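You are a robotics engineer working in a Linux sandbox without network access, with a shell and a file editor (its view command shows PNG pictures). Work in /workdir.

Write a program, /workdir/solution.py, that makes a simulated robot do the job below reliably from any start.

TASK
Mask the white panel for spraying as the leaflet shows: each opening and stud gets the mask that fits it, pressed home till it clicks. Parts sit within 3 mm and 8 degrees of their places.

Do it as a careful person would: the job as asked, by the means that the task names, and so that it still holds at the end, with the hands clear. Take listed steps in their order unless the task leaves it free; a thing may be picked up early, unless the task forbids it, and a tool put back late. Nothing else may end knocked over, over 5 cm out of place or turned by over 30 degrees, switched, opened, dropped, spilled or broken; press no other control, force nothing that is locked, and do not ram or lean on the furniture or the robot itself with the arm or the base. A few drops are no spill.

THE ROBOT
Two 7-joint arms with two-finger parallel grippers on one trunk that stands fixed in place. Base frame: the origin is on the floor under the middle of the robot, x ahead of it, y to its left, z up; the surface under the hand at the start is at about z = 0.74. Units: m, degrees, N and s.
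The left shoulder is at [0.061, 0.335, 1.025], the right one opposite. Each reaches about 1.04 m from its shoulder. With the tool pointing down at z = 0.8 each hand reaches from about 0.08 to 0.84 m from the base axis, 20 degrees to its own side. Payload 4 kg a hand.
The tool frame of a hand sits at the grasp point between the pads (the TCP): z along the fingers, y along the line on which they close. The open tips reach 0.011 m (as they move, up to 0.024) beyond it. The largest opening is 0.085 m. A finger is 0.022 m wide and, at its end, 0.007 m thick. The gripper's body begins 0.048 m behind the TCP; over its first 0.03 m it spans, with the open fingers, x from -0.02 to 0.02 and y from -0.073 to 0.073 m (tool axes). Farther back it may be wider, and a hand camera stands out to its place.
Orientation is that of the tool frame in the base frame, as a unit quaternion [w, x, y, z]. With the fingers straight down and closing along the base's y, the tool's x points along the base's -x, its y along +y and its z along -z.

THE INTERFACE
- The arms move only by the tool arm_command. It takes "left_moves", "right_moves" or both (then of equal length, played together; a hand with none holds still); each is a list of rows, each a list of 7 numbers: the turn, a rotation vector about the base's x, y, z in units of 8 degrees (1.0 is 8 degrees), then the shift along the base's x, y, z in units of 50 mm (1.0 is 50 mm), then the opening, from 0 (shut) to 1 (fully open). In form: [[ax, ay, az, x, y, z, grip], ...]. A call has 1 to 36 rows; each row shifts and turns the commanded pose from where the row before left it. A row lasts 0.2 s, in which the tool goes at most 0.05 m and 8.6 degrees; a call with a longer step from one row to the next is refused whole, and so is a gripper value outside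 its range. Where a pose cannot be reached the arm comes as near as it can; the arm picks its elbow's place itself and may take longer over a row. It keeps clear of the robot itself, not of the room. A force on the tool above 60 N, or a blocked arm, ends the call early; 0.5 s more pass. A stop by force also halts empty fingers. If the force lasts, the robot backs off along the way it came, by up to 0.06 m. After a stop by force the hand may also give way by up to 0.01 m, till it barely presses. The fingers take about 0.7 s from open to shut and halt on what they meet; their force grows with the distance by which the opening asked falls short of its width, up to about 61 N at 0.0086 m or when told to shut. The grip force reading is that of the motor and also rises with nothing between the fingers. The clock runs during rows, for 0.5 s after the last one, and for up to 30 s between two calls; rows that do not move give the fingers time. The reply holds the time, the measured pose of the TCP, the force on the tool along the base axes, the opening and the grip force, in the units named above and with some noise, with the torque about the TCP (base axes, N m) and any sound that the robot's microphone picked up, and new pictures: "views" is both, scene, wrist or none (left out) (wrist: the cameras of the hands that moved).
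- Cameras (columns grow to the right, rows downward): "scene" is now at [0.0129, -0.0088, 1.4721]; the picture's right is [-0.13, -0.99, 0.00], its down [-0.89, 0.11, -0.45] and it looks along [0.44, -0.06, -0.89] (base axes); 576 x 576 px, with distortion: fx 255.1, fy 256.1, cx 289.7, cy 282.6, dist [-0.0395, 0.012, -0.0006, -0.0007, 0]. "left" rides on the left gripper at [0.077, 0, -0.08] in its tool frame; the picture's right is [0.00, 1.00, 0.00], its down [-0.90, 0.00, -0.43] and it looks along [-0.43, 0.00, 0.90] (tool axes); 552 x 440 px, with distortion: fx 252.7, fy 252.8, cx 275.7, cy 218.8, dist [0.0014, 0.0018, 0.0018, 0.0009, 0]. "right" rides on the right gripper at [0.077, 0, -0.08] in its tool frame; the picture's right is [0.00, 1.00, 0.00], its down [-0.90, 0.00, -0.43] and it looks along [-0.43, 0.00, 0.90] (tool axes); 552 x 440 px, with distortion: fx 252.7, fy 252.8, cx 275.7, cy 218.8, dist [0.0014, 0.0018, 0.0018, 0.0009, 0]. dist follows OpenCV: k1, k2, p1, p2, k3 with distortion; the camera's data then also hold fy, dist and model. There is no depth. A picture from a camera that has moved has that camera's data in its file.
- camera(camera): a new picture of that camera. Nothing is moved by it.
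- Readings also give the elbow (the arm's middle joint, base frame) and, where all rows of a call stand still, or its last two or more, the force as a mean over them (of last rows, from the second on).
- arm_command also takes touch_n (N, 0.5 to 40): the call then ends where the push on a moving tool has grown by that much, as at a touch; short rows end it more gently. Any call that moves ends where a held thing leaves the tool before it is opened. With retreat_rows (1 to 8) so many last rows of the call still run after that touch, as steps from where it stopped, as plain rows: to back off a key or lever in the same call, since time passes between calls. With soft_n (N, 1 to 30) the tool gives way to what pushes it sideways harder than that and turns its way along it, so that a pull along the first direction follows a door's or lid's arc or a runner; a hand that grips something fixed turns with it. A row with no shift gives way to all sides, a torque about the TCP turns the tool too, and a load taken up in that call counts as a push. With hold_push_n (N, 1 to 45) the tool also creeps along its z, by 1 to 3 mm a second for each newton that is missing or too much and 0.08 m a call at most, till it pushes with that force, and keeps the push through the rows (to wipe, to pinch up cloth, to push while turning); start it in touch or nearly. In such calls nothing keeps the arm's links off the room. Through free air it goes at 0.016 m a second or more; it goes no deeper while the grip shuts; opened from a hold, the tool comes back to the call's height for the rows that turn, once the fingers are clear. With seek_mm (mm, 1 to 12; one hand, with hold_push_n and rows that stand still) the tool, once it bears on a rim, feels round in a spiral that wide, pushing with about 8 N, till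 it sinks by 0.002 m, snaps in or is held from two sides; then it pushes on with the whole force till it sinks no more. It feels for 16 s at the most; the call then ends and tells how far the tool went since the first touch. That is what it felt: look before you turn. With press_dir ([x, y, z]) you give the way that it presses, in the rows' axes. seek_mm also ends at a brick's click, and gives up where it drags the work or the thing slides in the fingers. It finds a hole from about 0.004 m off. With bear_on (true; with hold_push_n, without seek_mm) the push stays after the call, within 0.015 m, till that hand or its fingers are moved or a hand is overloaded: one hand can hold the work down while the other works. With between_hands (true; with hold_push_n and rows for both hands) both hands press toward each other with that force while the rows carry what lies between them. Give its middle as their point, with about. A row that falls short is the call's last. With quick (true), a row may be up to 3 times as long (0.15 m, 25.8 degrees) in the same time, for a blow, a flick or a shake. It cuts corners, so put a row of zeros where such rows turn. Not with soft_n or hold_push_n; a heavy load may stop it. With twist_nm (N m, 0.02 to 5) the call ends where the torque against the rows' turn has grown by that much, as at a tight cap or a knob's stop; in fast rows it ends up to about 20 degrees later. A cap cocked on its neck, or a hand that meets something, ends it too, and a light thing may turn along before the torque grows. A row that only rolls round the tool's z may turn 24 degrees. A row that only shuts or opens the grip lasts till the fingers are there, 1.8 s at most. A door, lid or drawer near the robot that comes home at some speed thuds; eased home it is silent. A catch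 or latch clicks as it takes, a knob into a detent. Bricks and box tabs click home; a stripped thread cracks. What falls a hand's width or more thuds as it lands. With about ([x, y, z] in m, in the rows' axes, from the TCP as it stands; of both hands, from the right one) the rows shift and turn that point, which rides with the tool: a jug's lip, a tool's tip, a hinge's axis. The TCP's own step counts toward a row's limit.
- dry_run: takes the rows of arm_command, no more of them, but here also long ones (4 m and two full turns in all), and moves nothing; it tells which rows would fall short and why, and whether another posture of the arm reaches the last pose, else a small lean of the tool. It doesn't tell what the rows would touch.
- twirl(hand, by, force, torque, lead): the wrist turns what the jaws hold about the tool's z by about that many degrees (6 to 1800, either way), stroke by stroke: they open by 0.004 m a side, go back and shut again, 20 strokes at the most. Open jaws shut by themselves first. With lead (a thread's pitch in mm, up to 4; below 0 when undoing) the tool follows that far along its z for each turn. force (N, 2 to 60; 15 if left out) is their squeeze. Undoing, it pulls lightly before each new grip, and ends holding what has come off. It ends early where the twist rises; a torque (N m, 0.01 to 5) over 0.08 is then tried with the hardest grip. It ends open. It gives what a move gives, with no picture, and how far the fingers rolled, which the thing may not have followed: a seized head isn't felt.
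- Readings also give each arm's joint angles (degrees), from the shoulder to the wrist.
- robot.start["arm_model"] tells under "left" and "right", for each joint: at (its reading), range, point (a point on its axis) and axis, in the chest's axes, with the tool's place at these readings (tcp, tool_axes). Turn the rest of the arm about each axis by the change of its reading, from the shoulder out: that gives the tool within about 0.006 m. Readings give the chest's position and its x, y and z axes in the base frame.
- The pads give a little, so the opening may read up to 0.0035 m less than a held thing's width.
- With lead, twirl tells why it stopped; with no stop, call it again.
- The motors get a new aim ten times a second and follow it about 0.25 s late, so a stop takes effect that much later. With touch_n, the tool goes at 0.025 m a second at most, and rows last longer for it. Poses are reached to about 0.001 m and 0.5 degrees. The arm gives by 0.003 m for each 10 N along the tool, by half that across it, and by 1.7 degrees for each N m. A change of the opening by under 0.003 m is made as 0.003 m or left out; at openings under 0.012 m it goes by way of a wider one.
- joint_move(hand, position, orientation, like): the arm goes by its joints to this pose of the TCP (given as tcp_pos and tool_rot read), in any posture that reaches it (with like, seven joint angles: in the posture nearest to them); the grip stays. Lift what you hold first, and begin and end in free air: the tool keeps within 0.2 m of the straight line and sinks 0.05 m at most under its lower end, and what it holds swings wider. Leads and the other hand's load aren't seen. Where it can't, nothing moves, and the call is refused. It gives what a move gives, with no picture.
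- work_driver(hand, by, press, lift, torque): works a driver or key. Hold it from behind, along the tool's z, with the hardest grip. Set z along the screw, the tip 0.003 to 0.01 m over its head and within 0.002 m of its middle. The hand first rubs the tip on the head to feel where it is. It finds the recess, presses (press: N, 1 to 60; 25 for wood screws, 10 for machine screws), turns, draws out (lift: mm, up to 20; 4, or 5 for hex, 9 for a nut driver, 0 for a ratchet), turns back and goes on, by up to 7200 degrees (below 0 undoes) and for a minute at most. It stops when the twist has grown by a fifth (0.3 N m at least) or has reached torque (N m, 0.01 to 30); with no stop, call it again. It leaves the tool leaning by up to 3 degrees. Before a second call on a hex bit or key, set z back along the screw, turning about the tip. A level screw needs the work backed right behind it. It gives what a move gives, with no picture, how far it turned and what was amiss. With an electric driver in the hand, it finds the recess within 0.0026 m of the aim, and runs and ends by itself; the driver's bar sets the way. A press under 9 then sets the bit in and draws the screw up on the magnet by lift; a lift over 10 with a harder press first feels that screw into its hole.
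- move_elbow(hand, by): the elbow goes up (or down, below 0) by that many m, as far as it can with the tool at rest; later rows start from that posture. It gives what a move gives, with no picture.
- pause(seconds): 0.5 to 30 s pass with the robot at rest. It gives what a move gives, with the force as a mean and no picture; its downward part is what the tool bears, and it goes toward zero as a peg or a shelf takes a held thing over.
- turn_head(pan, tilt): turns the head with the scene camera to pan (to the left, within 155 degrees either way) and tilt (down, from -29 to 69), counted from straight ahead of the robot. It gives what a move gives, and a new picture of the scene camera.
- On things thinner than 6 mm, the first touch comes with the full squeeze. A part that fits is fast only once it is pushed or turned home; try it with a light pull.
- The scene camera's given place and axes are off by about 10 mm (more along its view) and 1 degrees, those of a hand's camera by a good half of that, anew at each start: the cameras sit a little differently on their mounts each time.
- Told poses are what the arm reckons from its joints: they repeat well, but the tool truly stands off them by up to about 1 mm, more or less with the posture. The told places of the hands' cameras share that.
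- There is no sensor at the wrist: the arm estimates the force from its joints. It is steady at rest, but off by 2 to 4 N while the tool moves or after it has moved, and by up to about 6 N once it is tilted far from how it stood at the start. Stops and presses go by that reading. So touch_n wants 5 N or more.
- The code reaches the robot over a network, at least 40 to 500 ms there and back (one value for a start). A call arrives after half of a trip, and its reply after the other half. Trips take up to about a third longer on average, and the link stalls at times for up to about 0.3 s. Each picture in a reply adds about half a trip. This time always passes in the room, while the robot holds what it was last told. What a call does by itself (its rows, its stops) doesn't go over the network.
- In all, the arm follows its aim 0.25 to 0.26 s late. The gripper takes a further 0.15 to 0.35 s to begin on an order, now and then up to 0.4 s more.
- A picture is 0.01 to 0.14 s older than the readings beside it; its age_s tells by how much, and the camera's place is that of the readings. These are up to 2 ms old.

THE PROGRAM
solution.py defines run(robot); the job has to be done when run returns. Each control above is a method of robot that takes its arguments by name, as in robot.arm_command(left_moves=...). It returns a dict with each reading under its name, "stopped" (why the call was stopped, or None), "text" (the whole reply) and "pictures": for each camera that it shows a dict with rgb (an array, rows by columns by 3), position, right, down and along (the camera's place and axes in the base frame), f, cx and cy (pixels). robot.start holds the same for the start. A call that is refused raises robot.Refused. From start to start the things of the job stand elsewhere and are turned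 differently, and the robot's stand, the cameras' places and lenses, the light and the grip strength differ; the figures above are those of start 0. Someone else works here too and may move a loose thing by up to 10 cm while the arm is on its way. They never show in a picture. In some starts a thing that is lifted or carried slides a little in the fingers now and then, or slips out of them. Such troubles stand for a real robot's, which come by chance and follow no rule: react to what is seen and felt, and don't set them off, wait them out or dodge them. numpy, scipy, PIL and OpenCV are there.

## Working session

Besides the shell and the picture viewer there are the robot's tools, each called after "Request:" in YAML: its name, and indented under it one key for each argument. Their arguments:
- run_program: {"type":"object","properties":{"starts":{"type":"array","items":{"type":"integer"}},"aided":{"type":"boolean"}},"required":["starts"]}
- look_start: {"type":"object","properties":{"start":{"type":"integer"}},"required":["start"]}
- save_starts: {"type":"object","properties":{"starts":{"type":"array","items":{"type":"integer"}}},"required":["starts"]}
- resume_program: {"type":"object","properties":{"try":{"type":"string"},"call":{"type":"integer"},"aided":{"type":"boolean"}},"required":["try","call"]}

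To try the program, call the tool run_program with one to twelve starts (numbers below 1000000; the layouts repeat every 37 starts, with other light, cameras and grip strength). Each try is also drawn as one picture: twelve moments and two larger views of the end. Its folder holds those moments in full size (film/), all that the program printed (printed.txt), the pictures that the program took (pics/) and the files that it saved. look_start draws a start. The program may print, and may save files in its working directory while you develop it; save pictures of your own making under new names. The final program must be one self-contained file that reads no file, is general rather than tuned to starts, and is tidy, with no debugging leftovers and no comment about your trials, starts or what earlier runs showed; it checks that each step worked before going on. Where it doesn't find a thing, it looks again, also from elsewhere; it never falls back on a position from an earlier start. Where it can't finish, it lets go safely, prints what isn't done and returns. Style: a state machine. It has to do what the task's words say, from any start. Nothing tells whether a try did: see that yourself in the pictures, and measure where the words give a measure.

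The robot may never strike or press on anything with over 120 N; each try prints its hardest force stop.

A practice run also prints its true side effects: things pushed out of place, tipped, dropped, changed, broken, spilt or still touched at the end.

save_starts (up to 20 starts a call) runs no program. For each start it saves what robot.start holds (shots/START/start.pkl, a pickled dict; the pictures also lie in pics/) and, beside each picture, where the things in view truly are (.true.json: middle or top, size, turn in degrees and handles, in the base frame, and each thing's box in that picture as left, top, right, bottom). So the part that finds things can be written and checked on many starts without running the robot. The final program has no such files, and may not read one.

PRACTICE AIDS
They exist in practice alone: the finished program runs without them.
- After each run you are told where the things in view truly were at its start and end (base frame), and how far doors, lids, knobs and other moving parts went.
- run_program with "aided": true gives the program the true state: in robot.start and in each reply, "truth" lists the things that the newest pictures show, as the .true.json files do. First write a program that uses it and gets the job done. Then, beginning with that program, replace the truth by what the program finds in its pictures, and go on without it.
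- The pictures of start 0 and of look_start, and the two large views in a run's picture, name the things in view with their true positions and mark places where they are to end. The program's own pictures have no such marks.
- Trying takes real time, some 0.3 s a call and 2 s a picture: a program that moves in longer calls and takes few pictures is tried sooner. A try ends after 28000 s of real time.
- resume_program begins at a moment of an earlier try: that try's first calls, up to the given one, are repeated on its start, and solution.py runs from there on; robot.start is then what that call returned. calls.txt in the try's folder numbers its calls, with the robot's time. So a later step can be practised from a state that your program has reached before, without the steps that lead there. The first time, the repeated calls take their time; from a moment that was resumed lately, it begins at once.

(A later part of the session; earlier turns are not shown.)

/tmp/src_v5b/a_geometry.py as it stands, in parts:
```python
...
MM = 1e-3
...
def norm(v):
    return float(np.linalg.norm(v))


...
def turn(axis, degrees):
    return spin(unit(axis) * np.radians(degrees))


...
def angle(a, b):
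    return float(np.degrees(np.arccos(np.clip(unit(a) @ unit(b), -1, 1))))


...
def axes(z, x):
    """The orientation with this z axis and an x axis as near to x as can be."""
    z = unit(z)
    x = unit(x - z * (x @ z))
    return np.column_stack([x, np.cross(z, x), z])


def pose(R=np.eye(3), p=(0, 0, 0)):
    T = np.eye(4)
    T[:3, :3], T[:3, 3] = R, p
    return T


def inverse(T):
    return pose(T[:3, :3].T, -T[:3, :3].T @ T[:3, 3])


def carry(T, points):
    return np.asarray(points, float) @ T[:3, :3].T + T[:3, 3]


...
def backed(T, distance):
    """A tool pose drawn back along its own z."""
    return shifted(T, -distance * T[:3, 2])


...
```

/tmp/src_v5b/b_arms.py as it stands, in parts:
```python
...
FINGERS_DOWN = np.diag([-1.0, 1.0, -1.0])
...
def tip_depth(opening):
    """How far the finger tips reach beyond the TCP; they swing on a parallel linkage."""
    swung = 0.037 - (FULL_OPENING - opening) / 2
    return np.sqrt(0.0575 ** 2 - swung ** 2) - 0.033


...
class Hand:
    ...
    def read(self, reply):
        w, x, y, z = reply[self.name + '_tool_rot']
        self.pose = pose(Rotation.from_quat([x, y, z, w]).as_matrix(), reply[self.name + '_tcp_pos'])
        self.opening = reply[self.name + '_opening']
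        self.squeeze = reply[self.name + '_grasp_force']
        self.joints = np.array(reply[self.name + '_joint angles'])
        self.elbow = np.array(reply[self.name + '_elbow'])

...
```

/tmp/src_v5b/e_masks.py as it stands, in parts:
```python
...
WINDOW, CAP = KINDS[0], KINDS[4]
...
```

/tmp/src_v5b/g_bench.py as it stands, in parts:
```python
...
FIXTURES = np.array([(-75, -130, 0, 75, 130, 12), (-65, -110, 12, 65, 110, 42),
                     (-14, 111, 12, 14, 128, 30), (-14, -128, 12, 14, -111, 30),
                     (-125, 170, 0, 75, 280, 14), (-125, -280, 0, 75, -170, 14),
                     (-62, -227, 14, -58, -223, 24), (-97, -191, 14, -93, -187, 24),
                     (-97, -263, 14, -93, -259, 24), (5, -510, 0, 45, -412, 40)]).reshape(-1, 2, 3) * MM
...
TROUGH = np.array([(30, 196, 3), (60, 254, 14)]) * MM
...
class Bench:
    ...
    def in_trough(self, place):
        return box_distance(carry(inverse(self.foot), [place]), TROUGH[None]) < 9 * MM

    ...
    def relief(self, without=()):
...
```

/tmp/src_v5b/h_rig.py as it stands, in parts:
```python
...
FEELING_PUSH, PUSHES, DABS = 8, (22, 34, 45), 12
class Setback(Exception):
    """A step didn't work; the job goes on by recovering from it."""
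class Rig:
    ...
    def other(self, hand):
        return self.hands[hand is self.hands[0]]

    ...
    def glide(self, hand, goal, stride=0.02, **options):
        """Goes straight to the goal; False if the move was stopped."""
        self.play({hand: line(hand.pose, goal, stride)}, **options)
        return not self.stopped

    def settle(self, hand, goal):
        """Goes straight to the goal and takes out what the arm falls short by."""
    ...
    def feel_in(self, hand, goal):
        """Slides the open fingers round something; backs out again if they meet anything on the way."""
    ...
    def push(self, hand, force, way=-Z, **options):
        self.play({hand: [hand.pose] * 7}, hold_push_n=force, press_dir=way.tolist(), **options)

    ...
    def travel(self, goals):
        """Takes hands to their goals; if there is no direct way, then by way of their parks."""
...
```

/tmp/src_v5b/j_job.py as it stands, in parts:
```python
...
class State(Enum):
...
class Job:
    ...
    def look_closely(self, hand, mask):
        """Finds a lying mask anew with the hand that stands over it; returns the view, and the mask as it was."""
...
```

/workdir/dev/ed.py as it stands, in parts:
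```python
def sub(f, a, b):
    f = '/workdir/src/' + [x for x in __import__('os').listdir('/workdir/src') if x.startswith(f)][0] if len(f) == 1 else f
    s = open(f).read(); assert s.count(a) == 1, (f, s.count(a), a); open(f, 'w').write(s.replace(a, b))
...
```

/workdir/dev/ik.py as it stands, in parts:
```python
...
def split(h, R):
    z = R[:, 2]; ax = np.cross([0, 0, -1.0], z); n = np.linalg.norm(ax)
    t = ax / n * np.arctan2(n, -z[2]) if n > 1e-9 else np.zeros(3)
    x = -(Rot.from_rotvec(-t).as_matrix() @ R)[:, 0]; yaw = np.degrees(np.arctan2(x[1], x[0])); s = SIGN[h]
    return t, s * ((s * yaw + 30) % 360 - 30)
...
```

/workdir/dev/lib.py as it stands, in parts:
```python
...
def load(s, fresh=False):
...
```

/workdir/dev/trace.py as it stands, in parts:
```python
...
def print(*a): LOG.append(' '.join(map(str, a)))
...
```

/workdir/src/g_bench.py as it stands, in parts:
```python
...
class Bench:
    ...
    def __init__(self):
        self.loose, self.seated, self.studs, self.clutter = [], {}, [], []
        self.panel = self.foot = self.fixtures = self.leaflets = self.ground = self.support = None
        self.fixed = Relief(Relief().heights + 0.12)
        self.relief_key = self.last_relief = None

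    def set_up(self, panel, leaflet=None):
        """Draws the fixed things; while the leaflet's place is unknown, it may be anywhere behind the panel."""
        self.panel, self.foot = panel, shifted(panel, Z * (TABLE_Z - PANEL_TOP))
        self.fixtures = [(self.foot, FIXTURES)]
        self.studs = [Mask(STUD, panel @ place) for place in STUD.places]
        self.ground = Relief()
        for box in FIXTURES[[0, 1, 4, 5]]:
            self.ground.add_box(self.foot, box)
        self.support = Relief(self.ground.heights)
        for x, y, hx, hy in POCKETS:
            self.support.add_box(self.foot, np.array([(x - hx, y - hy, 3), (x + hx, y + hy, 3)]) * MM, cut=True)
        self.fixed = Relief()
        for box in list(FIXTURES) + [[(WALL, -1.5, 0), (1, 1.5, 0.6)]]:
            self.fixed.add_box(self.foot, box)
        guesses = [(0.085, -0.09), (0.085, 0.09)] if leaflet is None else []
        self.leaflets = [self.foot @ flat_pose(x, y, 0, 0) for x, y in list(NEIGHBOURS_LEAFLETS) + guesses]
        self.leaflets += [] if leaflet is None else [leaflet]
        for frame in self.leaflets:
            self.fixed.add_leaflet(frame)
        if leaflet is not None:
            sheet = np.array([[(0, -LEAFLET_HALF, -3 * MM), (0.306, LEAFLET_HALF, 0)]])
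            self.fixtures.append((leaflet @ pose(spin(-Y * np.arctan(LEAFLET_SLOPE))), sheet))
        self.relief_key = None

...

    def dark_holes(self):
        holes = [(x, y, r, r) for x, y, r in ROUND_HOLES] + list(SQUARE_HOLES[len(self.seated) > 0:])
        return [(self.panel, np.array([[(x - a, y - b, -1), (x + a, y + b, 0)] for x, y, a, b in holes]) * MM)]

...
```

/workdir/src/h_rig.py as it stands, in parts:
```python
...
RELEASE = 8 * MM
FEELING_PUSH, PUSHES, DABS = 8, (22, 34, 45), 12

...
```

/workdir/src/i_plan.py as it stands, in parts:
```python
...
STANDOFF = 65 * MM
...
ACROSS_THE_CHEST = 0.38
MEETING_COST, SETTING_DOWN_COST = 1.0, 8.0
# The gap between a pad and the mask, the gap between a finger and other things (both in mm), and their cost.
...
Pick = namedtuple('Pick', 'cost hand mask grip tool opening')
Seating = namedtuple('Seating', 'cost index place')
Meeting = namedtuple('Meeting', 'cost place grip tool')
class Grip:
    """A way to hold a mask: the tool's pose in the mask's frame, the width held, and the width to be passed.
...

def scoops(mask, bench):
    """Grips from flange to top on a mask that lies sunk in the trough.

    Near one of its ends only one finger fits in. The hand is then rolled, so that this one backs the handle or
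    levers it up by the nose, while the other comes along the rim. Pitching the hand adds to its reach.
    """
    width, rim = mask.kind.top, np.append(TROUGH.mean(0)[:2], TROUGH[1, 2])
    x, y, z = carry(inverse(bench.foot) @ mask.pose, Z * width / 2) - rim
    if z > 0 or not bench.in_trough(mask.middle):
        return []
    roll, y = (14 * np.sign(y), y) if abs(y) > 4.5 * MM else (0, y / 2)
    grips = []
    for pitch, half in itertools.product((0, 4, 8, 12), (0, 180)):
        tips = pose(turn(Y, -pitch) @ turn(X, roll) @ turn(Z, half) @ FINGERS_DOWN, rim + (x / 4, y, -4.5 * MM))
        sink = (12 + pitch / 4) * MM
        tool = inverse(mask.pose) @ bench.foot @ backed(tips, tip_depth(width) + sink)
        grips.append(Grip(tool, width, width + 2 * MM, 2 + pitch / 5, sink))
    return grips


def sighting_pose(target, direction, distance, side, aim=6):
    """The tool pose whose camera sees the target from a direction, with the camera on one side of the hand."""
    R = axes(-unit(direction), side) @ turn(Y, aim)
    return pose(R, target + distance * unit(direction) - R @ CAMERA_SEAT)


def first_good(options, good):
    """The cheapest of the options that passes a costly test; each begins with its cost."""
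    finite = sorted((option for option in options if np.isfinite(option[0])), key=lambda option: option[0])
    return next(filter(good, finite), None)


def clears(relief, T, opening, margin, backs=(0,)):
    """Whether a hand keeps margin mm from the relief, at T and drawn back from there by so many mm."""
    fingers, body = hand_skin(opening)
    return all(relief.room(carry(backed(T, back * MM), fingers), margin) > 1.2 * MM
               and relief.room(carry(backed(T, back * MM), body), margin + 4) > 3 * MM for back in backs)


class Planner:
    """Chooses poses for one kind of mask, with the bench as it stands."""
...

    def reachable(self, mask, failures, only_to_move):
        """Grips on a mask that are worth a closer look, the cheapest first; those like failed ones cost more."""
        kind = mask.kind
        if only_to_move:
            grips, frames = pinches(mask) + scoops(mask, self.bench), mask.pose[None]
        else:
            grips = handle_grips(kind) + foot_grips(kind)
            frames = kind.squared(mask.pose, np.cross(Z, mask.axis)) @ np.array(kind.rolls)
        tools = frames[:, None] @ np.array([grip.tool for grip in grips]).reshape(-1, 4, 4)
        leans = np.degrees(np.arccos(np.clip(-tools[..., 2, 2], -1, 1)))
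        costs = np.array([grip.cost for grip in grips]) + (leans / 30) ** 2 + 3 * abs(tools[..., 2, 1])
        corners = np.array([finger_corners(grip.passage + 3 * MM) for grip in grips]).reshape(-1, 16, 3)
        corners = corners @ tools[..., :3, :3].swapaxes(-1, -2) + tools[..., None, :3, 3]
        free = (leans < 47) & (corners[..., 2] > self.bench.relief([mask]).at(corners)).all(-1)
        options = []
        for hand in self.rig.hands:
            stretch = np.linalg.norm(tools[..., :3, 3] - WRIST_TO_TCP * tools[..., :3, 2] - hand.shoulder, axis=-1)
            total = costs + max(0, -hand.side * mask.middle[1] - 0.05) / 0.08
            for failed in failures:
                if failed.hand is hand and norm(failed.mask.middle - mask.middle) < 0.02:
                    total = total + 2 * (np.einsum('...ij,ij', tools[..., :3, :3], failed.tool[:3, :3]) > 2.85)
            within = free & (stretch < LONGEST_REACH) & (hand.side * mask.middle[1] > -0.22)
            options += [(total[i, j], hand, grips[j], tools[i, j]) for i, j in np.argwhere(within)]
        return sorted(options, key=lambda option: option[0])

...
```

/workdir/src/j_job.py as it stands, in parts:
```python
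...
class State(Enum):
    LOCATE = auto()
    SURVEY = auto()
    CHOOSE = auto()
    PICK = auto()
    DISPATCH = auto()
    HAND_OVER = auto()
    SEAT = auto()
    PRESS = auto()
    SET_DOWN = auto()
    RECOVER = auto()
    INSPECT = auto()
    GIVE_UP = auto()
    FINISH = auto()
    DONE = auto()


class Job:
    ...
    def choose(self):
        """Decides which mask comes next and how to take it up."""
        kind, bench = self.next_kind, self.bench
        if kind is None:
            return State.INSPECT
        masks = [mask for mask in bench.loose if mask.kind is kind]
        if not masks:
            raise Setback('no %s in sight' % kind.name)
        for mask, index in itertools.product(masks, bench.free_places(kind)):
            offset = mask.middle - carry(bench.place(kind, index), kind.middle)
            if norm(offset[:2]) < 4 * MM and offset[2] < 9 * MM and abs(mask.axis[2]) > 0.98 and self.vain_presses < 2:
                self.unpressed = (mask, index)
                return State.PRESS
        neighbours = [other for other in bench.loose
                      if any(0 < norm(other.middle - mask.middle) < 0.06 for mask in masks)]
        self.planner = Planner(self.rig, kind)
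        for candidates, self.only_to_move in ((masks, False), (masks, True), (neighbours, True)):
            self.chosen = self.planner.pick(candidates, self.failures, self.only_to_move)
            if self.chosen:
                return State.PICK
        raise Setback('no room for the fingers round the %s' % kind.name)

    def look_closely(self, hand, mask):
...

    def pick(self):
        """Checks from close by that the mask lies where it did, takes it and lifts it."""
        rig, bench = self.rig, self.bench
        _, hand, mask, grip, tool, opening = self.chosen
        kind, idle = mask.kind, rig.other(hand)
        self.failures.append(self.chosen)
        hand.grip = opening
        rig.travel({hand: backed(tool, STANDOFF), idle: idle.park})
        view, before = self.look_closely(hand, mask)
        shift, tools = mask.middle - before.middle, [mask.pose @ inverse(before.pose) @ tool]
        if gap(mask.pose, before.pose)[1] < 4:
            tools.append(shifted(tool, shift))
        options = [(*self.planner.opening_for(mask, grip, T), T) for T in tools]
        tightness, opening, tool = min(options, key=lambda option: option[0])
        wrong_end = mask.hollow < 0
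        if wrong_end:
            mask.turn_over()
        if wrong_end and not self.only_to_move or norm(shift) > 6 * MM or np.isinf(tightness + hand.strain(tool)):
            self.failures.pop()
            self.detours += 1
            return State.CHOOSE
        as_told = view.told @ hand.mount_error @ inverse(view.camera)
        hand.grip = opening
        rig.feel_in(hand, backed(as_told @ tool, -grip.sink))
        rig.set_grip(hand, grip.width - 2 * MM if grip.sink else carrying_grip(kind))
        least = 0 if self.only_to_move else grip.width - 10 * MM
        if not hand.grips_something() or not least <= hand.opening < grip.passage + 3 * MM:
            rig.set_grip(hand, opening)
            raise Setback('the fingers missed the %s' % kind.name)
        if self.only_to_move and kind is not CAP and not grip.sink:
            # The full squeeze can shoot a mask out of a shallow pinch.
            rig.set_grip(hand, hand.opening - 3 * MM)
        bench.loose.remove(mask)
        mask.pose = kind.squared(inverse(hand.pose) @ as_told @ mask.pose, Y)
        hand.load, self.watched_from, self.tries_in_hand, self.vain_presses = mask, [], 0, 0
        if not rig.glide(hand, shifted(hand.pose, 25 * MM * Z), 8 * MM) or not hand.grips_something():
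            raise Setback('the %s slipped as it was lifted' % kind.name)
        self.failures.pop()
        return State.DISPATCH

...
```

```bash
cd /workdir && cat > dev/showcalls.py <<'EOF'
import pickle, sys, numpy as np
np.set_printoptions(precision=1, suppress=True, linewidth=200)
J = pickle.load(open('/workdir/runs/%s/joints.pkl' % sys.argv[1], 'rb'))
h = sys.argv[2]
for c, st, r in J:
    if int(sys.argv[3]) <= c <= int(sys.argv[4]):
        print(c, st, np.array(r[h + '_tcp_pos']) * 1000, 'F', np.array(r[h + '_contact_force']), 'open %.1f' % (r[h + '_opening'] * 1000), 'sq', r[h + '_grasp_force'])
EOF
python dev/showcalls.py 060_start440 left 21 28; echo; python dev/showcalls.py 060_start440 left 50 57; echo; python dev/showcalls.py 060_start411 left 51 57;  echo; python dev/showcalls.py 060_start411 left 92 99; ls dev
```

```text
21 pick [764.3 240.7 848.6] F [ 0.9 -2.3  1.5] open 33.9 sq 0.0
23 pick [767.4 231.  805.7] F [ 0.9 -1.5  0.2] open 33.9 sq 0.0
24 pick [768.1 231.  806.4] F [ 1.9 -1.5  0.8] open 33.9 sq 0.0
25 pick [768.1 231.  806.3] F [ 1.8 -1.5  0.8] open 33.9 sq 0.0
26 pick [770.1 223.9 771.7] F [ 1.  -0.4  0.2] open 33.9 sq 0.1
27 pick [772.7 223.7 776.6] F [1.2 0.5 4.3] open 22.3 sq 0.2
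28 pick [772.7 223.7 776.8] F [ 1.2 -0.9 -0.9] open 34.5 sq 0.1

50 pick [764.3 234.7 847.7] F [ 0.6 -1.9  0.8] open 33.6 sq 0.0
52 pick [767.8 225.  806.9] F [ 0.8 -0.6  1.6] open 33.6 sq 0.1
53 pick [767.4 225.9 806. ] F [ 1.5 -0.4  1.1] open 33.6 sq 0.0
54 pick [767.4 225.  807. ] F [ 1.  -0.2  1.1] open 33.6 sq 0.0
55 pick [771.5 217.5 772.3] F [ 1.1 -1.6  1. ] open 33.6 sq 0.1
56 pick [771.6 216.1 774.4] F [ 0.8 -1.1  4.2] open 22.0 sq 0.6
57 pick [770.6 216.9 772.2] F [ 1.3 -2.2  1.1] open 33.9 sq 0.4

51 pick [749.8 156.1 847.5] F [ 0.4  1.1 -1.2] open 34.0 sq 0.0
53 pick [759.6 166.8 805.8] F [-0.4 -0.3 -1.3] open 34.0 sq 0.0
54 pick [759.4 166.7 805.4] F [-0.2  0.  -0.8] open 34.0 sq 0.1
55 pick [766.5 174.4 774. ] F [-0.1 -0.1  4.2] open 34.0 sq 0.0
56 pick [766.8 173.5 777. ] F [ 0.3 -1.4  5.5] open 25.1 sq 9.2
57 pick [766.4 174.7 797.5] F [ 0.9  0.  -0.9] open 25.1 sq 9.1

92 pick [749.2 153.9 846.2] F [-1.7  1.9  0.1] open 33.7 sq 0.1
94 pick [759.1 166.7 806.7] F [-3.1  0.1  1.3] open 33.7 sq 0.1
95 pick [759.9 166.7 805.1] F [-3.4 -0.1  2.4] open 33.7 sq 0.1
96 pick [759.4 166.5 805.4] F [-1.8  1.2  1.4] open 33.7 sq 0.1
97 pick [766.7 175.3 772.6] F [-1.3  0.1  2.2] open 33.7 sq 0.0
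98 pick [766.5 175.8 772.8] F [-0.8  1.4  2.4] open 24.8 sq 9.7
99 pick [766.3 175.2 797. ] F [ 0.5  1.2 -2.4] open 24.4 sq 9.8
ba0.py
ba1.py
base.py
build.sh
c1.py
cam.py
col.py
crooked.py
cross.py
e1.py
e2.py
e3.py
ed.py
ends.py
exp.py
exp_head.py
f1.py
f2.py
final_v1.py
final_v2.py
final_v4.py
final_v5.py
g1.py
g2.py
g3.py
h1.py
h2.py
h3.py
h4.py
ho.py
ik.py
j1.py
k1.py
k2.py
kin.py
last.py
lib.py
lookonly.py
mont.py
o1.py
o2.py
o3.py
odd.py
p1.py
p2.py
p3.py
panel0.py
picview.py
pocket.py
pockfit.py
post.py
resume.py
s1.py
showcalls.py
squash.py
squash2.py
stuck.py
t440.py
t440b.py
tmp_survey.py
topple.py
trace.py
unused.py
v1.py
w1.py
w2.py
w3.py
w4.py
w5.py
watch.py
winfit.py
winfit2.py
winfit3.py
x4.npy
```

View /workdir/runs/060_start440/fits0.png

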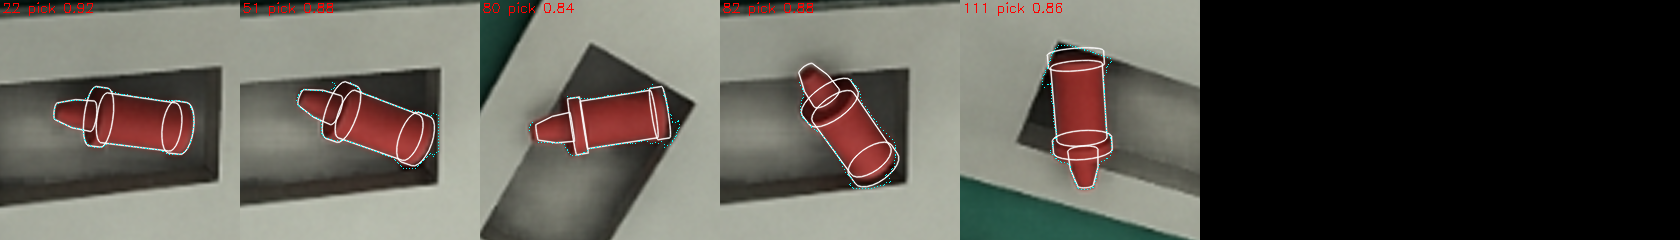

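```bash
cd /workdir && python - <<'EOF'
import glob,re
for f in sorted(glob.glob('runs/*/log.txt')):
    t=open(f).read()
    if 'ROUND' not in t: continue
    for blk in t.split('ROUND')[1:]:
        L=blk.splitlines()
        pick=next((l for l in L if 'PICK' in l),'')
        res='LIFTED' if 'LIFTED' in blk else next((l for l in L if l.startswith(('pick:','NO ROOM'))),'replan')
        if 'NO ROOM' in blk: pick=''
        print(f.split('/')[1], L[0].strip().ljust(40), L[1].strip()[:12].ljust(12), re.sub(r'.*PICK (\w+).*(lean \d+).*(w \d+).*',r'\1 \2 \3',pick).ljust(22), res[:45])
EOF
```

```text
038_start23 1 [ 50 215  10] [-0.2  1.  -0. ]         sink 0.00260 red lean 0 w 24        pick: the small plug is not where it was
038_start23 2 [ 50 215  13] [-0.2  1.  -0.2]         sink 0.00260 red lean 0 w 34        pick: the fingers missed the small plug
038_start23 3 [ 50 214  14] [-0.2  0.9 -0.3]         sink 0.00260 red lean 0 w 34        pick: the fingers missed the small plug
038_start60 1 [ 50 215  10] [-0.2  1.  -0. ]         sink 0.00260 red lean 0 w 24        pick: the small plug is not where it was
038_start60 2 [ 50 216  13] [-0.2  1.  -0.2]         sink 0.00260 red lean 0 w 34        pick: the fingers missed the small plug
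038_start60 3 [ 50 215  13] [-0.2  1.  -0.2]         sink 0.00260 red lean 0 w 34        pick: the fingers missed the small plug
038_start60 4 [ 50 214  14] [-0.2  0.9 -0.3]         sink 0.0 mov red lean 12 w 13       replan
038_start60 5 [ 51 211  13] [-0.2  0.9 -0.2]         sink 0.00260 red lean 0 w 34        pick: the fingers missed the small plug
038_start60 6 [ 50 215  13] [-0.2  1.  -0.2]         sink 0.00260 red lean 0 w 34        pick: the fingers missed the small plug
039_start23 1 [ 50 215  10] [-0.2  1.  -0. ]         sink 0.00260 red lean 0 w 24        pick: the fingers missed the small plug
039_start23 2 [ 51 215  10] [-0.2  1.  -0. ]         sink 0.00260 red lean 0 w 24        pick: the small plug slipped as it was lifted
039_start23 3 [ 50 216  10] [-0.2  1.  -0. ]         sink 0.00260 red lean 0 w 24        pick: the fingers missed the small plug
039_start23 4 [ 51 217  10] [-0.2  1.  -0. ]         sink 0.00260 red lean 0 w 24        pick: the fingers missed the small plug
039_start23 5 [ 51 216  10] [-0.2  1.  -0. ]         sink 0.00260 red lean 0 w 24        pick: the fingers missed the small plug
039_start23 6 [ 52 217  10] [-0.2  1.  -0. ]         sink 0.00260 red lean 0 w 24        pick: the fingers missed the small plug
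039_start60 1 [ 50 215  10] [-0.2  1.  -0. ]         sink 0.00260 red lean 0 w 24        pick: the fingers missed the small plug
039_start60 2 [ 50 218  10] [-0.2  1.  -0. ]         sink 0.00260 red lean 0 w 24        pick: the fingers missed the small plug
039_start60 3 [ 51 219  10] [-0.2  1.  -0. ]         sink 0.00260 red lean 0 w 24        pick: the fingers missed the small plug
039_start60 4 [ 50 219  10] [-0.2  1.  -0. ]         sink 0.00260 red lean 0 w 24        pick: the fingers missed the small plug
039_start60 5 [ 51 220  10] [-0.2  1.  -0. ]         sink 0.00260 red lean 0 w 24        pick: the fingers missed the small plug
039_start60 6 [ 50 222  10] [-0.2  1.  -0. ]         sink 0.00260 red lean 0 w 24        pick: the fingers missed the small plug
045_start23 1 [ 50 215  10] [-0.2  1.  -0. ]         sink 0.012 m red lean 13 w 24       LIFTED
045_start23 2 [ 52 243  14] [ 0.1 -0.9 -0.3]         sink 0.0 mov red lean 0 w 13        LIFTED
045_start23 3 [ 45 215  10] [ 0.5  0.8 -0. ]         sink 0.012 m red lean 13 w 24       LIFTED
045_start23 4 [ 40 207  15] [ 0.2  0.9 -0.4]         sink 0.0 mov red lean 0 w 14        pick: the fingers missed the small plug
045_start23 5 [ 42 210  10] [ 0.6  0.8 -0. ]         sink 0.012 m red lean 14 w 24       pick: the small plug slipped as it was lifted
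045_start23 6 [ 43 207  12] [0.7 0.6 0.3]            sink 0.0 mov red lean 24 w 12       pick: the fingers missed the small plug
045_start60 1 [ 50 215  10] [-0.2  1.  -0. ]         sink 0.012 m red lean 13 w 24       LIFTED
045_start60 2 [ 41 219  10] [-0.3  0.9 -0. ]         sink 0.012 m red lean 8 w 24        pick: the fingers missed the small plug
045_start60 3 [ 44 220  10] [-0.3  0.9 -0. ]         sink 0.012 m red lean 7 w 24        LIFTED
045_start60 4 [ 47 208  14] [-0.6  0.7 -0.3]         sink 0.012 m red lean 14 w 24       pick: the fingers met something on their way 
045_start60 5 [ 50 208  10] [-0.6  0.8 -0. ]         sink 0.012 m red lean 14 w 24       LIFTED
045_start60 6 [ 46 220  10] [ 0.1 -1.  -0. ]         sink 0.012 m red lean 7 w 24        pick: the fingers missed the small plug
045_start97 1 [ 51 215  10] [-0.2  1.  -0. ]         sink 0.012 m red lean 13 w 24       LIFTED
045_start97 2 [ 42 213  10] [-0.  1. -0.]            sink 0.012 m red lean 14 w 24       LIFTED
045_start97 3 [ 49 242  15] [-0.4 -0.9 -0. ]         sink 0.0 mov red lean 12 w 33       pick: the fingers missed the small plug
045_start97 4 [ 50 235  10] [-0.4 -0.9 -0. ]         sink 0.012 m red lean 13 w 24       LIFTED
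045_start97 5 [ 53 235  10] [-0. -1. -0.]            sink 0.012 m red lean 12 w 24       LIFTED
045_start97 6 [ 49 232  10] [-0.2 -1.  -0. ]         sink 0.012 m red lean 8 w 24        LIFTED
046_start134 1 [ 51 215  10] [-0.2  1.  -0. ]         sink 0.012 m red lean 14 w 24       LIFTED
046_start134 2 [ 40 225  10] [-0.1  1.  -0. ]         sink 0.012 m red lean 14 w 24       LIFTED
046_start134 3 [ 48 206  15] [-0.   0.9 -0.4]         sink 0.0 mov red lean 0 w 14        LIFTED
046_start134 4 [ 45 215  10] [-0.1  1.  -0. ]         sink 0.012 m red lean 14 w 24       LIFTED
046_start134 5 [ 46 213  10] [ 0.4  0.9 -0. ]         sink 0.012 m red lean 14 w 24       LIFTED
046_start134 6 [ 50 217  10] [-0.  1. -0.]            sink 0.012 m red lean 0 w 24        LIFTED
046_start134 7 [ 39 224   9] [ 0.1 -1.   0. ]         sink 0.012 m yellow lean 0 w 0      pick: the cap is not where it was
046_start134 8 [ 39 224   9] [-0.1  1.  -0. ]         sink 0.012 m yellow lean 0 w 0      LIFTED
046_start134 9 [ 44 221   9] [ 0.  1. -0.]            sink 0.012 m yellow lean 0 w 0      LIFTED
046_start134 10 [ 45 231   9] [-0.6 -0.8 -0. ]        sink 0.012 m yellow lean 14 w 0     pick: the fingers missed the cap
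046_start134 11 [ 45 231   9] [-0.8 -0.6 -0. ]        sink 0.012 m yellow lean 14 w 0     pick: the fingers missed the cap
046_start171 1 [ 51 215  10] [-0.2  1.  -0. ]         sink 0.012 m red lean 14 w 24       LIFTED
046_start171 2 [ 50 217  10] [ 0.  1. -0.]            sink 0.012 m red lean 0 w 24        LIFTED
046_start171 3 [ 50 215  10] [-0.2  1.  -0. ]         sink 0.012 m red lean 14 w 24       LIFTED
046_start171 4 [ 39 228  10] [ 0. -1. -0.]            sink 0.012 m red lean 0 w 24        pick: the small plug is not where it was
046_start171 5 [ 39 228  10] [ 0. -1. -0.]            sink 0.012 m red lean 0 w 24        LIFTED
046_start171 6 [ 40 230  10] [ 0.1 -1.  -0. ]         sink 0.012 m red lean 0 w 24        pick: the small plug slipped as it was lifted
046_start171 7 [ 39 229  10] [ 0.1 -1.  -0. ]         sink 0.012 m red lean 0 w 24        pick: the small plug is not where it was
046_start171 8 [ 39 229  10] [ 0.1 -1.  -0. ]         sink 0.012 m red lean 0 w 24        LIFTED
046_start171 9 [ 53 243  13] [ 0.  -0.9 -0.5]         sink 0.0 mov yellow lean 0 w 0      LIFTED
046_start171 10 [ 37 236   9] [-0.1 -1.  -0. ]        sink 0.012 m yellow lean 14 w 0     pick: the cap is not where it was
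046_start171 11 [ 37 236   9] [-0.1 -1.   0. ]        sink 0.012 m yellow lean 14 w 0     LIFTED
046_start23 1 [ 50 215  10] [-0.2  1.  -0. ]         sink 0.012 m red lean 14 w 24       LIFTED
046_start23 2 [ 39 223  10] [-0.1  1.  -0. ]         sink 0.012 m red lean 0 w 24        pick: the fingers missed the small plug
046_start23 3 [ 39 225  10] [-0.1  1.  -0. ]         sink 0.012 m red lean 0 w 24        pick: the fingers missed the small plug
046_start23 4 [ 38 227  10] [-0.  1. -0.]            sink 0.012 m red lean 14 w 24       pick: the small plug slipped as it was lifted
046_start23 5 [ 38 233  10] [-0.  1. -0.]            sink 0.012 m red lean 14 w 24       pick: the small plug is not where it was
046_start23 6 [ 38 233  10] [-0.  1. -0.]            sink 0.012 m red lean 14 w 24       LIFTED
046_start23 7 [ 50 218   9] [-0.1 -1.   0. ]         sink 0.012 m yellow lean 14 w 0     pick: the fingers missed the cap
046_start23 8 [ 51 214   9] [ 0. -1.  0.]            sink 0.012 m yellow lean 14 w 0     pick: the fingers missed the cap
046_start23 9 [ 52 209   9] [-0.1  1.   0. ]         sink 0.012 m yellow lean 14 w 0     pick: the cap slipped as it was lifted
046_start23 10 [ 51 215   9] [-0.1 -1.   0. ]        sink 0.012 m yellow lean 14 w 0     pick: the fingers missed the cap
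046_start23 11 [ 52 211   9] [-0.  1. -0.]           sink 0.012 m yellow lean 14 w 0     pick: the fingers missed the cap
046_start60 1 [ 50 215  10] [-0.2  1.  -0. ]         sink 0.012 m red lean 14 w 24       LIFTED
046_start60 2 [ 40 235  10] [-0.1 -1.  -0. ]         sink 0.012 m red lean 14 w 24       LIFTED
046_start60 3 [ 46 229  10] [ 0. -1. -0.]            sink 0.012 m red lean 0 w 24        pick: the fingers missed the small plug
046_start60 4 [ 46 227  10] [ 0.1 -1.  -0. ]         sink 0.012 m red lean 0 w 24        LIFTED
046_start60 5 [ 52 215  10] [ 0.1 -1.  -0. ]         sink 0.012 m red lean 14 w 24       pick: the fingers missed the small plug
046_start60 6 [ 52 213  10] [-0. -1. -0.]            sink 0.012 m red lean 14 w 24       LIFTED
046_start60 7 [ 37 242   9] [ 0. -1. -0.]            sink 0.012 m yellow lean 14 w 0     LIFTED
046_start60 8 [ 52 233   9] [-0.1  1.  -0. ]         sink 0.012 m yellow lean 14 w 0     pick: the fingers missed the cap
046_start60 9 [ 53 235   9] [-0.  1. -0.]            sink 0.012 m yellow lean 14 w 0     pick: the fingers missed the cap
046_start60 10 [ 54 237   9] [-0. -1.  0.]           sink 0.012 m yellow lean 14 w 0     pick: the fingers missed the cap
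046_start60 11 [ 53 240   9] [-0. -1.  0.]           sink 0.012 m yellow lean 14 w 0     pick: the fingers missed the cap
049_start33 1 [ 47 220  10] [-0.2 -1.  -0. ]         sink 0.012 m red lean 14 w 24       LIFTED
056_start380 1 drop from [-140   50  126] axis [-1.  -0.2  0. ] detours 0 [30 60s] SUR black lean 31 w 31     replan
056_start380 2 drop from [-140   60   74] axis [-1.   0.1  0.2] detours 0 [61 131s] SU black lean 41 w 63     replan
056_start380 3 drop from [-110  -50  106] axis [0.1 0.9 0.5] detours 0 [107 235s] S black lean 0 w 11      replan
056_start383 1 drop from [-140  120  124] axis [ 0.  1. -0.] detours 0 heard: thud  black lean 0 w 11      replan
056_start383 2 drop from [-140   80  123] axis [-0.9  0.4  0. ] detours 0 [61 111s] SU black lean 20 w 63     replan
056_start383 3 drop from [-110 -130  105] axis [-0.9 -0.5  0. ] detours 0 [106 213s] S black lean 5 w 31      replan
056_start386 1 drop from [-110   20  129] axis [-1.  -0.   0.3] detours 0 [31 67s] SUR black lean 27 w 31     replan
056_start386 2 drop from [-120   20  109] axis [-0.1  0.9  0.4] detours 0 [88 194s] SU black lean 0 w 63      replan
056_start386 3 drop from [-110   10   99] axis [-1.  -0.1  0. ] detours 0 [130 290s] S black lean 0 w 63      replan
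056_start390 1 drop from [-120  -60  122] axis [-0.   1.   0.1] detours 0 heard: thud  black lean 0 w 63      replan
056_start390 2 drop from [-120  -50  112] axis [-0.6 -0.8  0.3] detours 0 [70 139s] SU                        replan
056_start391 1 drop from [-130   20  125] axis [-0.3 -0.8  0.5] detours 0 [29 55s] SUR black lean 10 w 12     replan
056_start391 2 drop from [-130   20   98] axis [-1.  -0.   0.2] detours 1 [121 242s] S black lean 0 w 63      replan
056_start391 3 drop from [-120   10   92] axis [-0.4 -0.9  0. ] detours 0 [161 326s] S black lean 6 w 11      replan
056_start394 1 drop from [-110  120  115] axis [-0.   0.9  0.5] detours 0 [28 56s] SUR black lean 0 w 63      replan
056_start394 2 drop from [-120  110  100] axis [-0.2 -0.9  0.3] detours 0 [70 147s] SU black lean 10 w 11     replan
056_start394 3 drop from [-120  110  127] axis [-0.9  0.5 -0.2] detours 1 heard: thud  black lean 16 w 31     replan
060_start411 1 [ 46 226  10] [ 0.  1. -0.]            sink 0.015 m red lean 18 w 24       LIFTED
060_start411 2 [ 46 235  10] [-0.1 -1.  -0. ]         sink 0.015 m red lean 18 w 24       LIFTED
060_start411 3 [ 49 241  15] [-0. -1. -0.]            sink 0.0 mov red lean 12 w 33       pick: the fingers missed the small plug
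060_start411 4 [ 53 233  10] [-0. -1. -0.]            NO ROOM                             NO ROOM
060_start411 5 [ 53 233  10] [ 0. -1. -0.]            sink 0.014 m red lean 8 w 24        LIFTED
060_start423 1 [ 53 208  14] [ 0.   0.9 -0.3]         sink 0.01300 red lean 15 w 24       LIFTED
060_start423 2 [ 38 205  15] [ 0.1  0.9 -0.4]         sink 0.01300 red lean 15 w 24       LIFTED
060_start423 3 [ 47 244  14] [-0.8 -0.6 -0.3]         sink 0.014 m red lean 16 w 24       pick: the small plug slipped as it was lifted
060_start423 4 [ 48 245  15] [-1.  -0.3 -0. ]         sink 0.0 mov red lean 12 w 33       pick: the fingers missed the small plug
060_start423 5 [ 47 241  15] [-0.9 -0.4 -0. ]         sink 0.0 mov red lean 36 w 26       pick: the fingers missed the small plug
060_start440 1 [ 48 220  10] [-0.2 -1.  -0. ]         sink 0.01300 red lean 15 w 24       pick: the fingers missed the small plug
060_start440 2 [ 48 214  10] [-0.4 -0.9 -0. ]         sink 0.01300 red lean 15 w 24       pick: the fingers missed the small plug
060_start440 3 [ 48 213  15] [-0.8 -0.5 -0. ]         sink 0.0 mov red lean 12 w 33       replan
060_start440 4 [ 47 213  10] [-0.8 -0.6 -0. ]         sink 0.01300 red lean 15 w 24       pick: the fingers missed the small plug
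060_start440 5 [ 49 209  14] [-0.9 -0.4 -0.3]         sink 0.0 mov red lean 12 w 13       pick: the fingers missed the small plug
```

```bash
cd /workdir && sed -n 1,125p src/a_geometry.py
```

```text
"""Masks the white panel for spraying, in the leaflet's order.

The hand cameras are calibrated on the panel, and the masks are found by fitting their shapes to the pictures. Each is
taken up, passed to the other hand if its handle isn't free, lined up over its place and pressed home till it clicks.
"""

import itertools
from collections import namedtuple
from contextlib import suppress
from enum import Enum, auto
from functools import lru_cache

import cv2
import numpy as np
from scipy.ndimage import binary_fill_holes, gaussian_filter1d, map_coordinates
from scipy.spatial import ConvexHull
from scipy.spatial.transform import Rotation

MM = 1e-3
X, Y, Z = np.eye(3)
TABLE_Z = 0.74


# ---------------------------------------------------------------- rigid motions

def norm(v):
    return float(np.linalg.norm(v))


def unit(v):
    return np.asarray(v, float) / norm(v)


def spin(rotvec):
    return cv2.Rodrigues(np.asarray(rotvec, float))[0]


def turn(axis, degrees):
    return spin(unit(axis) * np.radians(degrees))


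def rotvec(R):
    return Rotation.from_matrix(R).as_rotvec()


def angle(a, b):
    return float(np.degrees(np.arccos(np.clip(unit(a) @ unit(b), -1, 1))))


def swing(a, b):
    """The shortest rotation that takes direction a to direction b."""
    axis = np.cross(a, b)
    if norm(axis) < 1e-9:
        axis = np.cross(a, X if abs(unit(a)[0]) < 0.9 else Y)
    return turn(axis, angle(a, b))


def axes(z, x):
    """The orientation with this z axis and an x axis as near to x as can be."""
    z = unit(z)
    x = unit(x - z * (x @ z))
    return np.column_stack([x, np.cross(z, x), z])


def pose(R=np.eye(3), p=(0, 0, 0)):
    T = np.eye(4)
    T[:3, :3], T[:3, 3] = R, p
    return T


def inverse(T):
    return pose(T[:3, :3].T, -T[:3, :3].T @ T[:3, 3])


def carry(T, points):
    return np.asarray(points, float) @ T[:3, :3].T + T[:3, 3]


def shifted(T, offset):
    return pose(T[:3, :3], T[:3, 3] + offset)


def backed(T, distance):
    """A tool pose drawn back along its own z."""
    return shifted(T, -distance * T[:3, 2])


def nudge(step):
    """A small motion from three shifts and a rotation vector."""
    return pose(spin(step[3:6]), step[:3])


def small_step(T):
    return np.concatenate([T[:3, 3], rotvec(T[:3, :3])])


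def flat_pose(x, y, z, yaw):
    return pose(spin(Z * yaw), (x, y, z))


def gap(A, B):
    """Distance (m) and angle (degrees) between two poses."""
    return norm(A[:3, 3] - B[:3, 3]), float(np.degrees(norm(rotvec(A[:3, :3] @ B[:3, :3].T))))


def grown(mask, pixels):
    """A mask widened by so many pixels, or narrowed if they are negative."""
    disc = cv2.getStructuringElement(cv2.MORPH_ELLIPSE, (2 * abs(pixels) + 1,) * 2)
    return (cv2.dilate if pixels > 0 else cv2.erode)(mask.astype(np.uint8), disc) > 0


def first_hit(origin, rays, boxes):
    """How far each ray from the origin runs before it meets one of the boxes."""
    t = (boxes[:, :, None] - origin) / np.where(abs(rays) < 1e-9, 1e-9, rays)
    enter, leave = t.min(1).max(-1), t.max(1).min(-1)
    return np.where((enter <= leave) & (enter > 0), enter, np.inf).min(0, initial=np.inf)


def gauss_newton(residual, x, rounds, step=2e-5):
    """Minimises the squares of residual(x); a step that doesn't help is halved."""
    r = residual(x)
    for _ in range(rounds):
        J = np.column_stack([(residual(x + step * e) - r) / step for e in np.eye(len(x))])
        dx = -np.linalg.solve(J.T @ J + 1e-3 * np.eye(len(x)), J.T @ r)
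        for _ in range(4):
```

```bash
cd /workdir && python - <<'EOF'
import sys; sys.path.insert(0,'dev')
from ed import *
sub('i', '''Seating = namedtuple(''', '''Slide = namedtuple('Slide', 'cost hand mask start end')
Seating = namedtuple(''')
s = open('src/i_plan.py').read()
a, b = s.index('def scoops('), s.index('def sighting_pose(')
s = s[:a] + '''def scoops(mask, bench):
    """Grips from flange to top on a mask that lies sunk in the trough.

    Near one of its ends only one finger fits in. The hand is then rolled, so that this one backs the handle or
    levers it up by the nose, while the other comes along the rim. Pitching the hand adds to its reach.
    """
    body, width, grips = bench.sunk(mask), mask.kind.top, []
    if body is None:
        return []
    x, y = body[:2, 3]
    roll, y = (14 * np.sign(y), y) if abs(y) > OFF_THE_MIDDLE else (0, y / 2)
    for pitch, half in itertools.product(REACHING_PITCHES, (0, 180)):
        tips = pose(turn(Y, -pitch) @ turn(X, roll) @ turn(Z, half) @ FINGERS_DOWN, (x / 4, y, -4.5 * MM))
        sink = (12 + pitch / 4) * MM
        tool = inverse(mask.pose) @ bench.rim @ backed(tips, tip_depth(width) + sink)
        grips.append(Grip(tool, width, width + 2 * MM, 2 + pitch / 5, sink))
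    return grips


def slides(mask, bench, hand):
    """Ways to pin a mask that lies awkwardly in the trough and slide it to where it is best scooped up.

    That is lengthwise: a cap in the middle, a plug with room for a finger behind its handle.
    """
    body = bench.sunk(mask)
    if body is None:
        return []
    (x, y, _), heading = body[:3, 3], body[:3, 2] * (1, 1, 0)
    way = np.sign(heading[1])
    well_placed = abs(y) < OFF_THE_MIDDLE if mask.kind is CAP else -way * y > OFF_THE_MIDDLE
    if well_placed and angle(heading, way * Y) < 30:
        return []
    top = carry(inverse(bench.rim) @ mask.pose, mask.kind.outline)[:, 2].max()
    ends = ((heading, (x, y, top)), (way * Y, (x / 2, 0 if mask.kind is CAP else -way * 6.5 * MM, top)))
    options = []
    for pitch, sign in itertools.product(REACHING_PITCHES, (1, -1)):
        start, end = (bench.rim @ backed(pose(turn(Y, -pitch) @ axes(-Z, sign * np.cross(Z, along)), tips), tip_depth(0))
                      for along, tips in ends)
        options.append(Slide(pitch / 5 + sum(map(hand.strain, (backed(start, STANDOFF), start, end))),
                             hand, mask, start, end))
    return options


''' + s[b:]
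open('src/i_plan.py', 'w').write(s)
sub('i', '''MEETING_COST, SETTING''', '''OFF_THE_MIDDLE, REACHING_PITCHES = 4.5 * MM, (0, 4, 8, 12)
MEETING_COST, SETTING''')
sub('i', '''    def reachable(self, mask, failures, only_to_move):''', '''    def slide(self, masks):
        """The cheapest way to slide one of the masks along the trough, if any is in need of that."""
        options = [way for mask in masks for hand in self.rig.hands for way in slides(mask, self.bench, hand)]
        return first_good(options, lambda way: all(clears(self.bench.relief([way.mask]), T, 0, 2, (2, 30))
                                                   for T in (way.start, way.end)))

    def reachable(self, mask, failures, only_to_move):''')
sub('g', '''        self.panel = self.foot = self.fixtures = self.leaflets = self.ground = self.support = None''',
'''        self.panel = self.foot = self.rim = self.fixtures = self.leaflets = self.ground = self.support = None''')
sub('g', '''        self.fixtures = [(self.foot, FIXTURES)]
''', '''        self.rim = self.foot @ pose(p=(*TROUGH.mean(0)[:2], TROUGH[1, 2]))
        self.fixtures = [(self.foot, FIXTURES)]
''')
sub('g', '''    def dark_holes(self):''', '''    def sunk(self, mask):
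        """The pose of a mask's body, from the middle of the trough's rim; None unless it lies sunk in there."""
        body = inverse(self.rim) @ mask.pose @ pose(p=Z * mask.kind.top / 2)
        return body if body[2, 3] < 0 and self.in_trough(mask.middle) else None

    def dark_holes(self):''')
sub('j', '''    PICK = auto()
''', '''    SLIDE = auto()
    PICK = auto()
''')
sub('j', '''        self.planner = Planner(self.rig, kind)
        for candidates, self.only_to_move in ((masks, False), (masks, True), (neighbours, True)):
            self.chosen = self.planner.pick(candidates, self.failures, self.only_to_move)
            if self.chosen:
                return State.PICK
        raise Setback('no room for the fingers round the %s' % kind.name)
''', '''        self.planner = planner = Planner(self.rig, kind)
        to_slide = [] if isinstance(self.chosen, Slide) else masks
        direct = planner.pick(masks, self.failures)
        self.only_to_move = direct is None
        self.chosen = (direct or planner.slide(to_slide) or planner.pick(masks, self.failures, True)
                       or planner.pick(neighbours, self.failures, True))
        if self.chosen is None:
            raise Setback('no room for the fingers round the %s' % kind.name)
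        return State.SLIDE if isinstance(self.chosen, Slide) else State.PICK
''')
sub('j', '''    def pick(self):
''', '''    def slide(self):
        """Pins a mask under the shut finger tips and slides it along the trough, then looks where it has got to."""
        rig = self.rig
        _, hand, mask, start, end = self.chosen
        idle = rig.other(hand)
        self.detours += 1
        hand.grip = 0
        rig.travel({hand: backed(start, STANDOFF), idle: idle.park})
        view, before = self.look_closely(hand, mask)
        if norm(mask.middle - before.middle) > 4 * MM:
            return State.CHOOSE
        rig.settle(hand, backed(view.as_told(start), 20 * MM))
        rig.settle(hand, backed(view.as_told(start), 3 * MM))
        rig.push(hand, PINNING_PUSH)
        rig.glide(hand, end @ inverse(start) @ hand.pose, 2 * MM, hold_push_n=PINNING_PUSH)
        rig.glide(hand, backed(hand.pose, 30 * MM), 8 * MM)
        return State.SURVEY

    def pick(self):
''')
sub('j', '''        as_told = view.told @ hand.mount_error @ inverse(view.camera)
        hand.grip = opening
        rig.feel_in(hand, backed(as_told @ tool, -grip.sink))''', '''        hand.grip = opening
        rig.feel_in(hand, backed(view.as_told(tool), -grip.sink))''')
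sub('j', '''inverse(hand.pose) @ as_told @ mask.pose, Y)''', '''inverse(hand.pose) @ view.as_told(mask.pose), Y)''')
sub('h', '''FEELING_PUSH, PUSHES, DABS = 8, (22, 34, 45), 12''', '''PINNING_PUSH, FEELING_PUSH, PUSHES, DABS = 6, 8, (22, 34, 45), 12''')
EOF
sed -n 1,75p src/c_camera.py
```

```text
# ---------------------------------------------------------------- cameras

# Colours relative to the panel's white, with the least and the most light that each may get.
PALETTE = {'black': ((0.21, 0.21, 0.22), 0.0, 2.1), 'purple': ((0.58, 0.38, 0.73), 0.2, 1.5),
           'green': ((0.33, 0.7, 0.28), 0.15, 1.6), 'blue': ((0.22, 0.39, 0.68), 0.2, 1.6),
           'yellow': ((0.97, 0.82, 0.23), 0.15, 1.4), 'red': ((0.82, 0.28, 0.25), 0.15, 1.5),
           'table': ((0.28, 0.54, 0.45), 0.2, 1.6), 'rack': ((0.94, 0.9, 0.81), 0.45, 1.3),
           'white': ((0.98, 1, 1.02), 0.45, 1.4)}


class View:
    """One picture with its camera: x to the right, y down, z along the view."""

    def __init__(self, picture, hand, hands):
        self.hand = hand
        self.rgb = np.asarray(picture['rgb'])
        u, _, vt = np.linalg.svd(np.array([picture['right'], picture['down'], picture['along']]).T)
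        self.told = pose(u @ vt, picture['position'])
        self.focal = np.array([picture['f'], picture.get('fy', picture['f'])])
        self.centre = np.array([picture['cx'], picture['cy']])
        self.dist = np.array(picture.get('dist', [0] * 5), float)
        self.size = np.array(self.rgb.shape[1::-1])
        self.tool = hand.pose
        self.grippers = [(each.pose, hand_boxes(each.opening)) for each in hands]
        self.local, self.doubt = np.eye(4), 1.2 * MM
        self.classes = None

    @property
    def camera(self):
        return self.told @ self.hand.mount_error @ self.local

    @property
    def eye(self):
        return self.camera[:3, 3]

    def project(self, points, camera=None):
        camera = self.camera if camera is None else camera
        q = (np.asarray(points, float) - camera[:3, 3]) @ camera[:3, :3]
        depth = np.maximum(q[..., 2], 1e-3)
        x, y = np.clip(q[..., 0] / depth, -2, 2), np.clip(q[..., 1] / depth, -2, 2)
        k1, k2, p1, p2, k3 = self.dist
        r2 = x * x + y * y
        k = 1 + r2 * (k1 + r2 * (k2 + r2 * k3))
        bent = [x * k + 2 * p1 * x * y + p2 * (r2 + 2 * x * x), y * k + p1 * (r2 + 2 * y * y) + 2 * p2 * x * y]
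        return np.stack(bent, -1) * self.focal + self.centre

    def flatten(self, pixels):
        """Pixels as points on the plane at unit depth."""
        K = np.array([[self.focal[0], 0, self.centre[0]], [0, self.focal[1], self.centre[1]], [0, 0, 1]])
        return cv2.undistortPoints(np.asarray(pixels, float).reshape(-1, 1, 2), K, self.dist)[:, 0]

    def rays(self, pixels):
        flat = self.flatten(pixels)
        rays = np.column_stack([flat, np.ones(len(flat))]) @ self.camera[:3, :3].T
        return rays / np.linalg.norm(rays, axis=1)[:, None]

    def inside(self, pixels, border=0):
        return np.all((pixels >= border) & (pixels <= self.size - 1 - border), axis=-1)

    def sample(self, image, points):
        """The image's values where a grid of points in the room shows."""
        uv = self.project(points).astype(np.float32)
        return cv2.remap(image, uv[..., 0], uv[..., 1], cv2.INTER_LINEAR)

    def shows(self, colour):
        """The pixels that have this colour of the palette."""
        if self.classes is None:
            rgb = cv2.GaussianBlur((self.rgb / self.hand.white).astype(np.float32), (0, 0), 0.7)
            power, misses = (rgb ** 2).sum(2), []
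            for shade, least, most in PALETTE.values():
                along = rgb @ np.float32(unit(shade))
                light = np.clip(along, least * norm(shade), most * norm(shade))
                misses.append(power - 2 * light * along + light ** 2)
```

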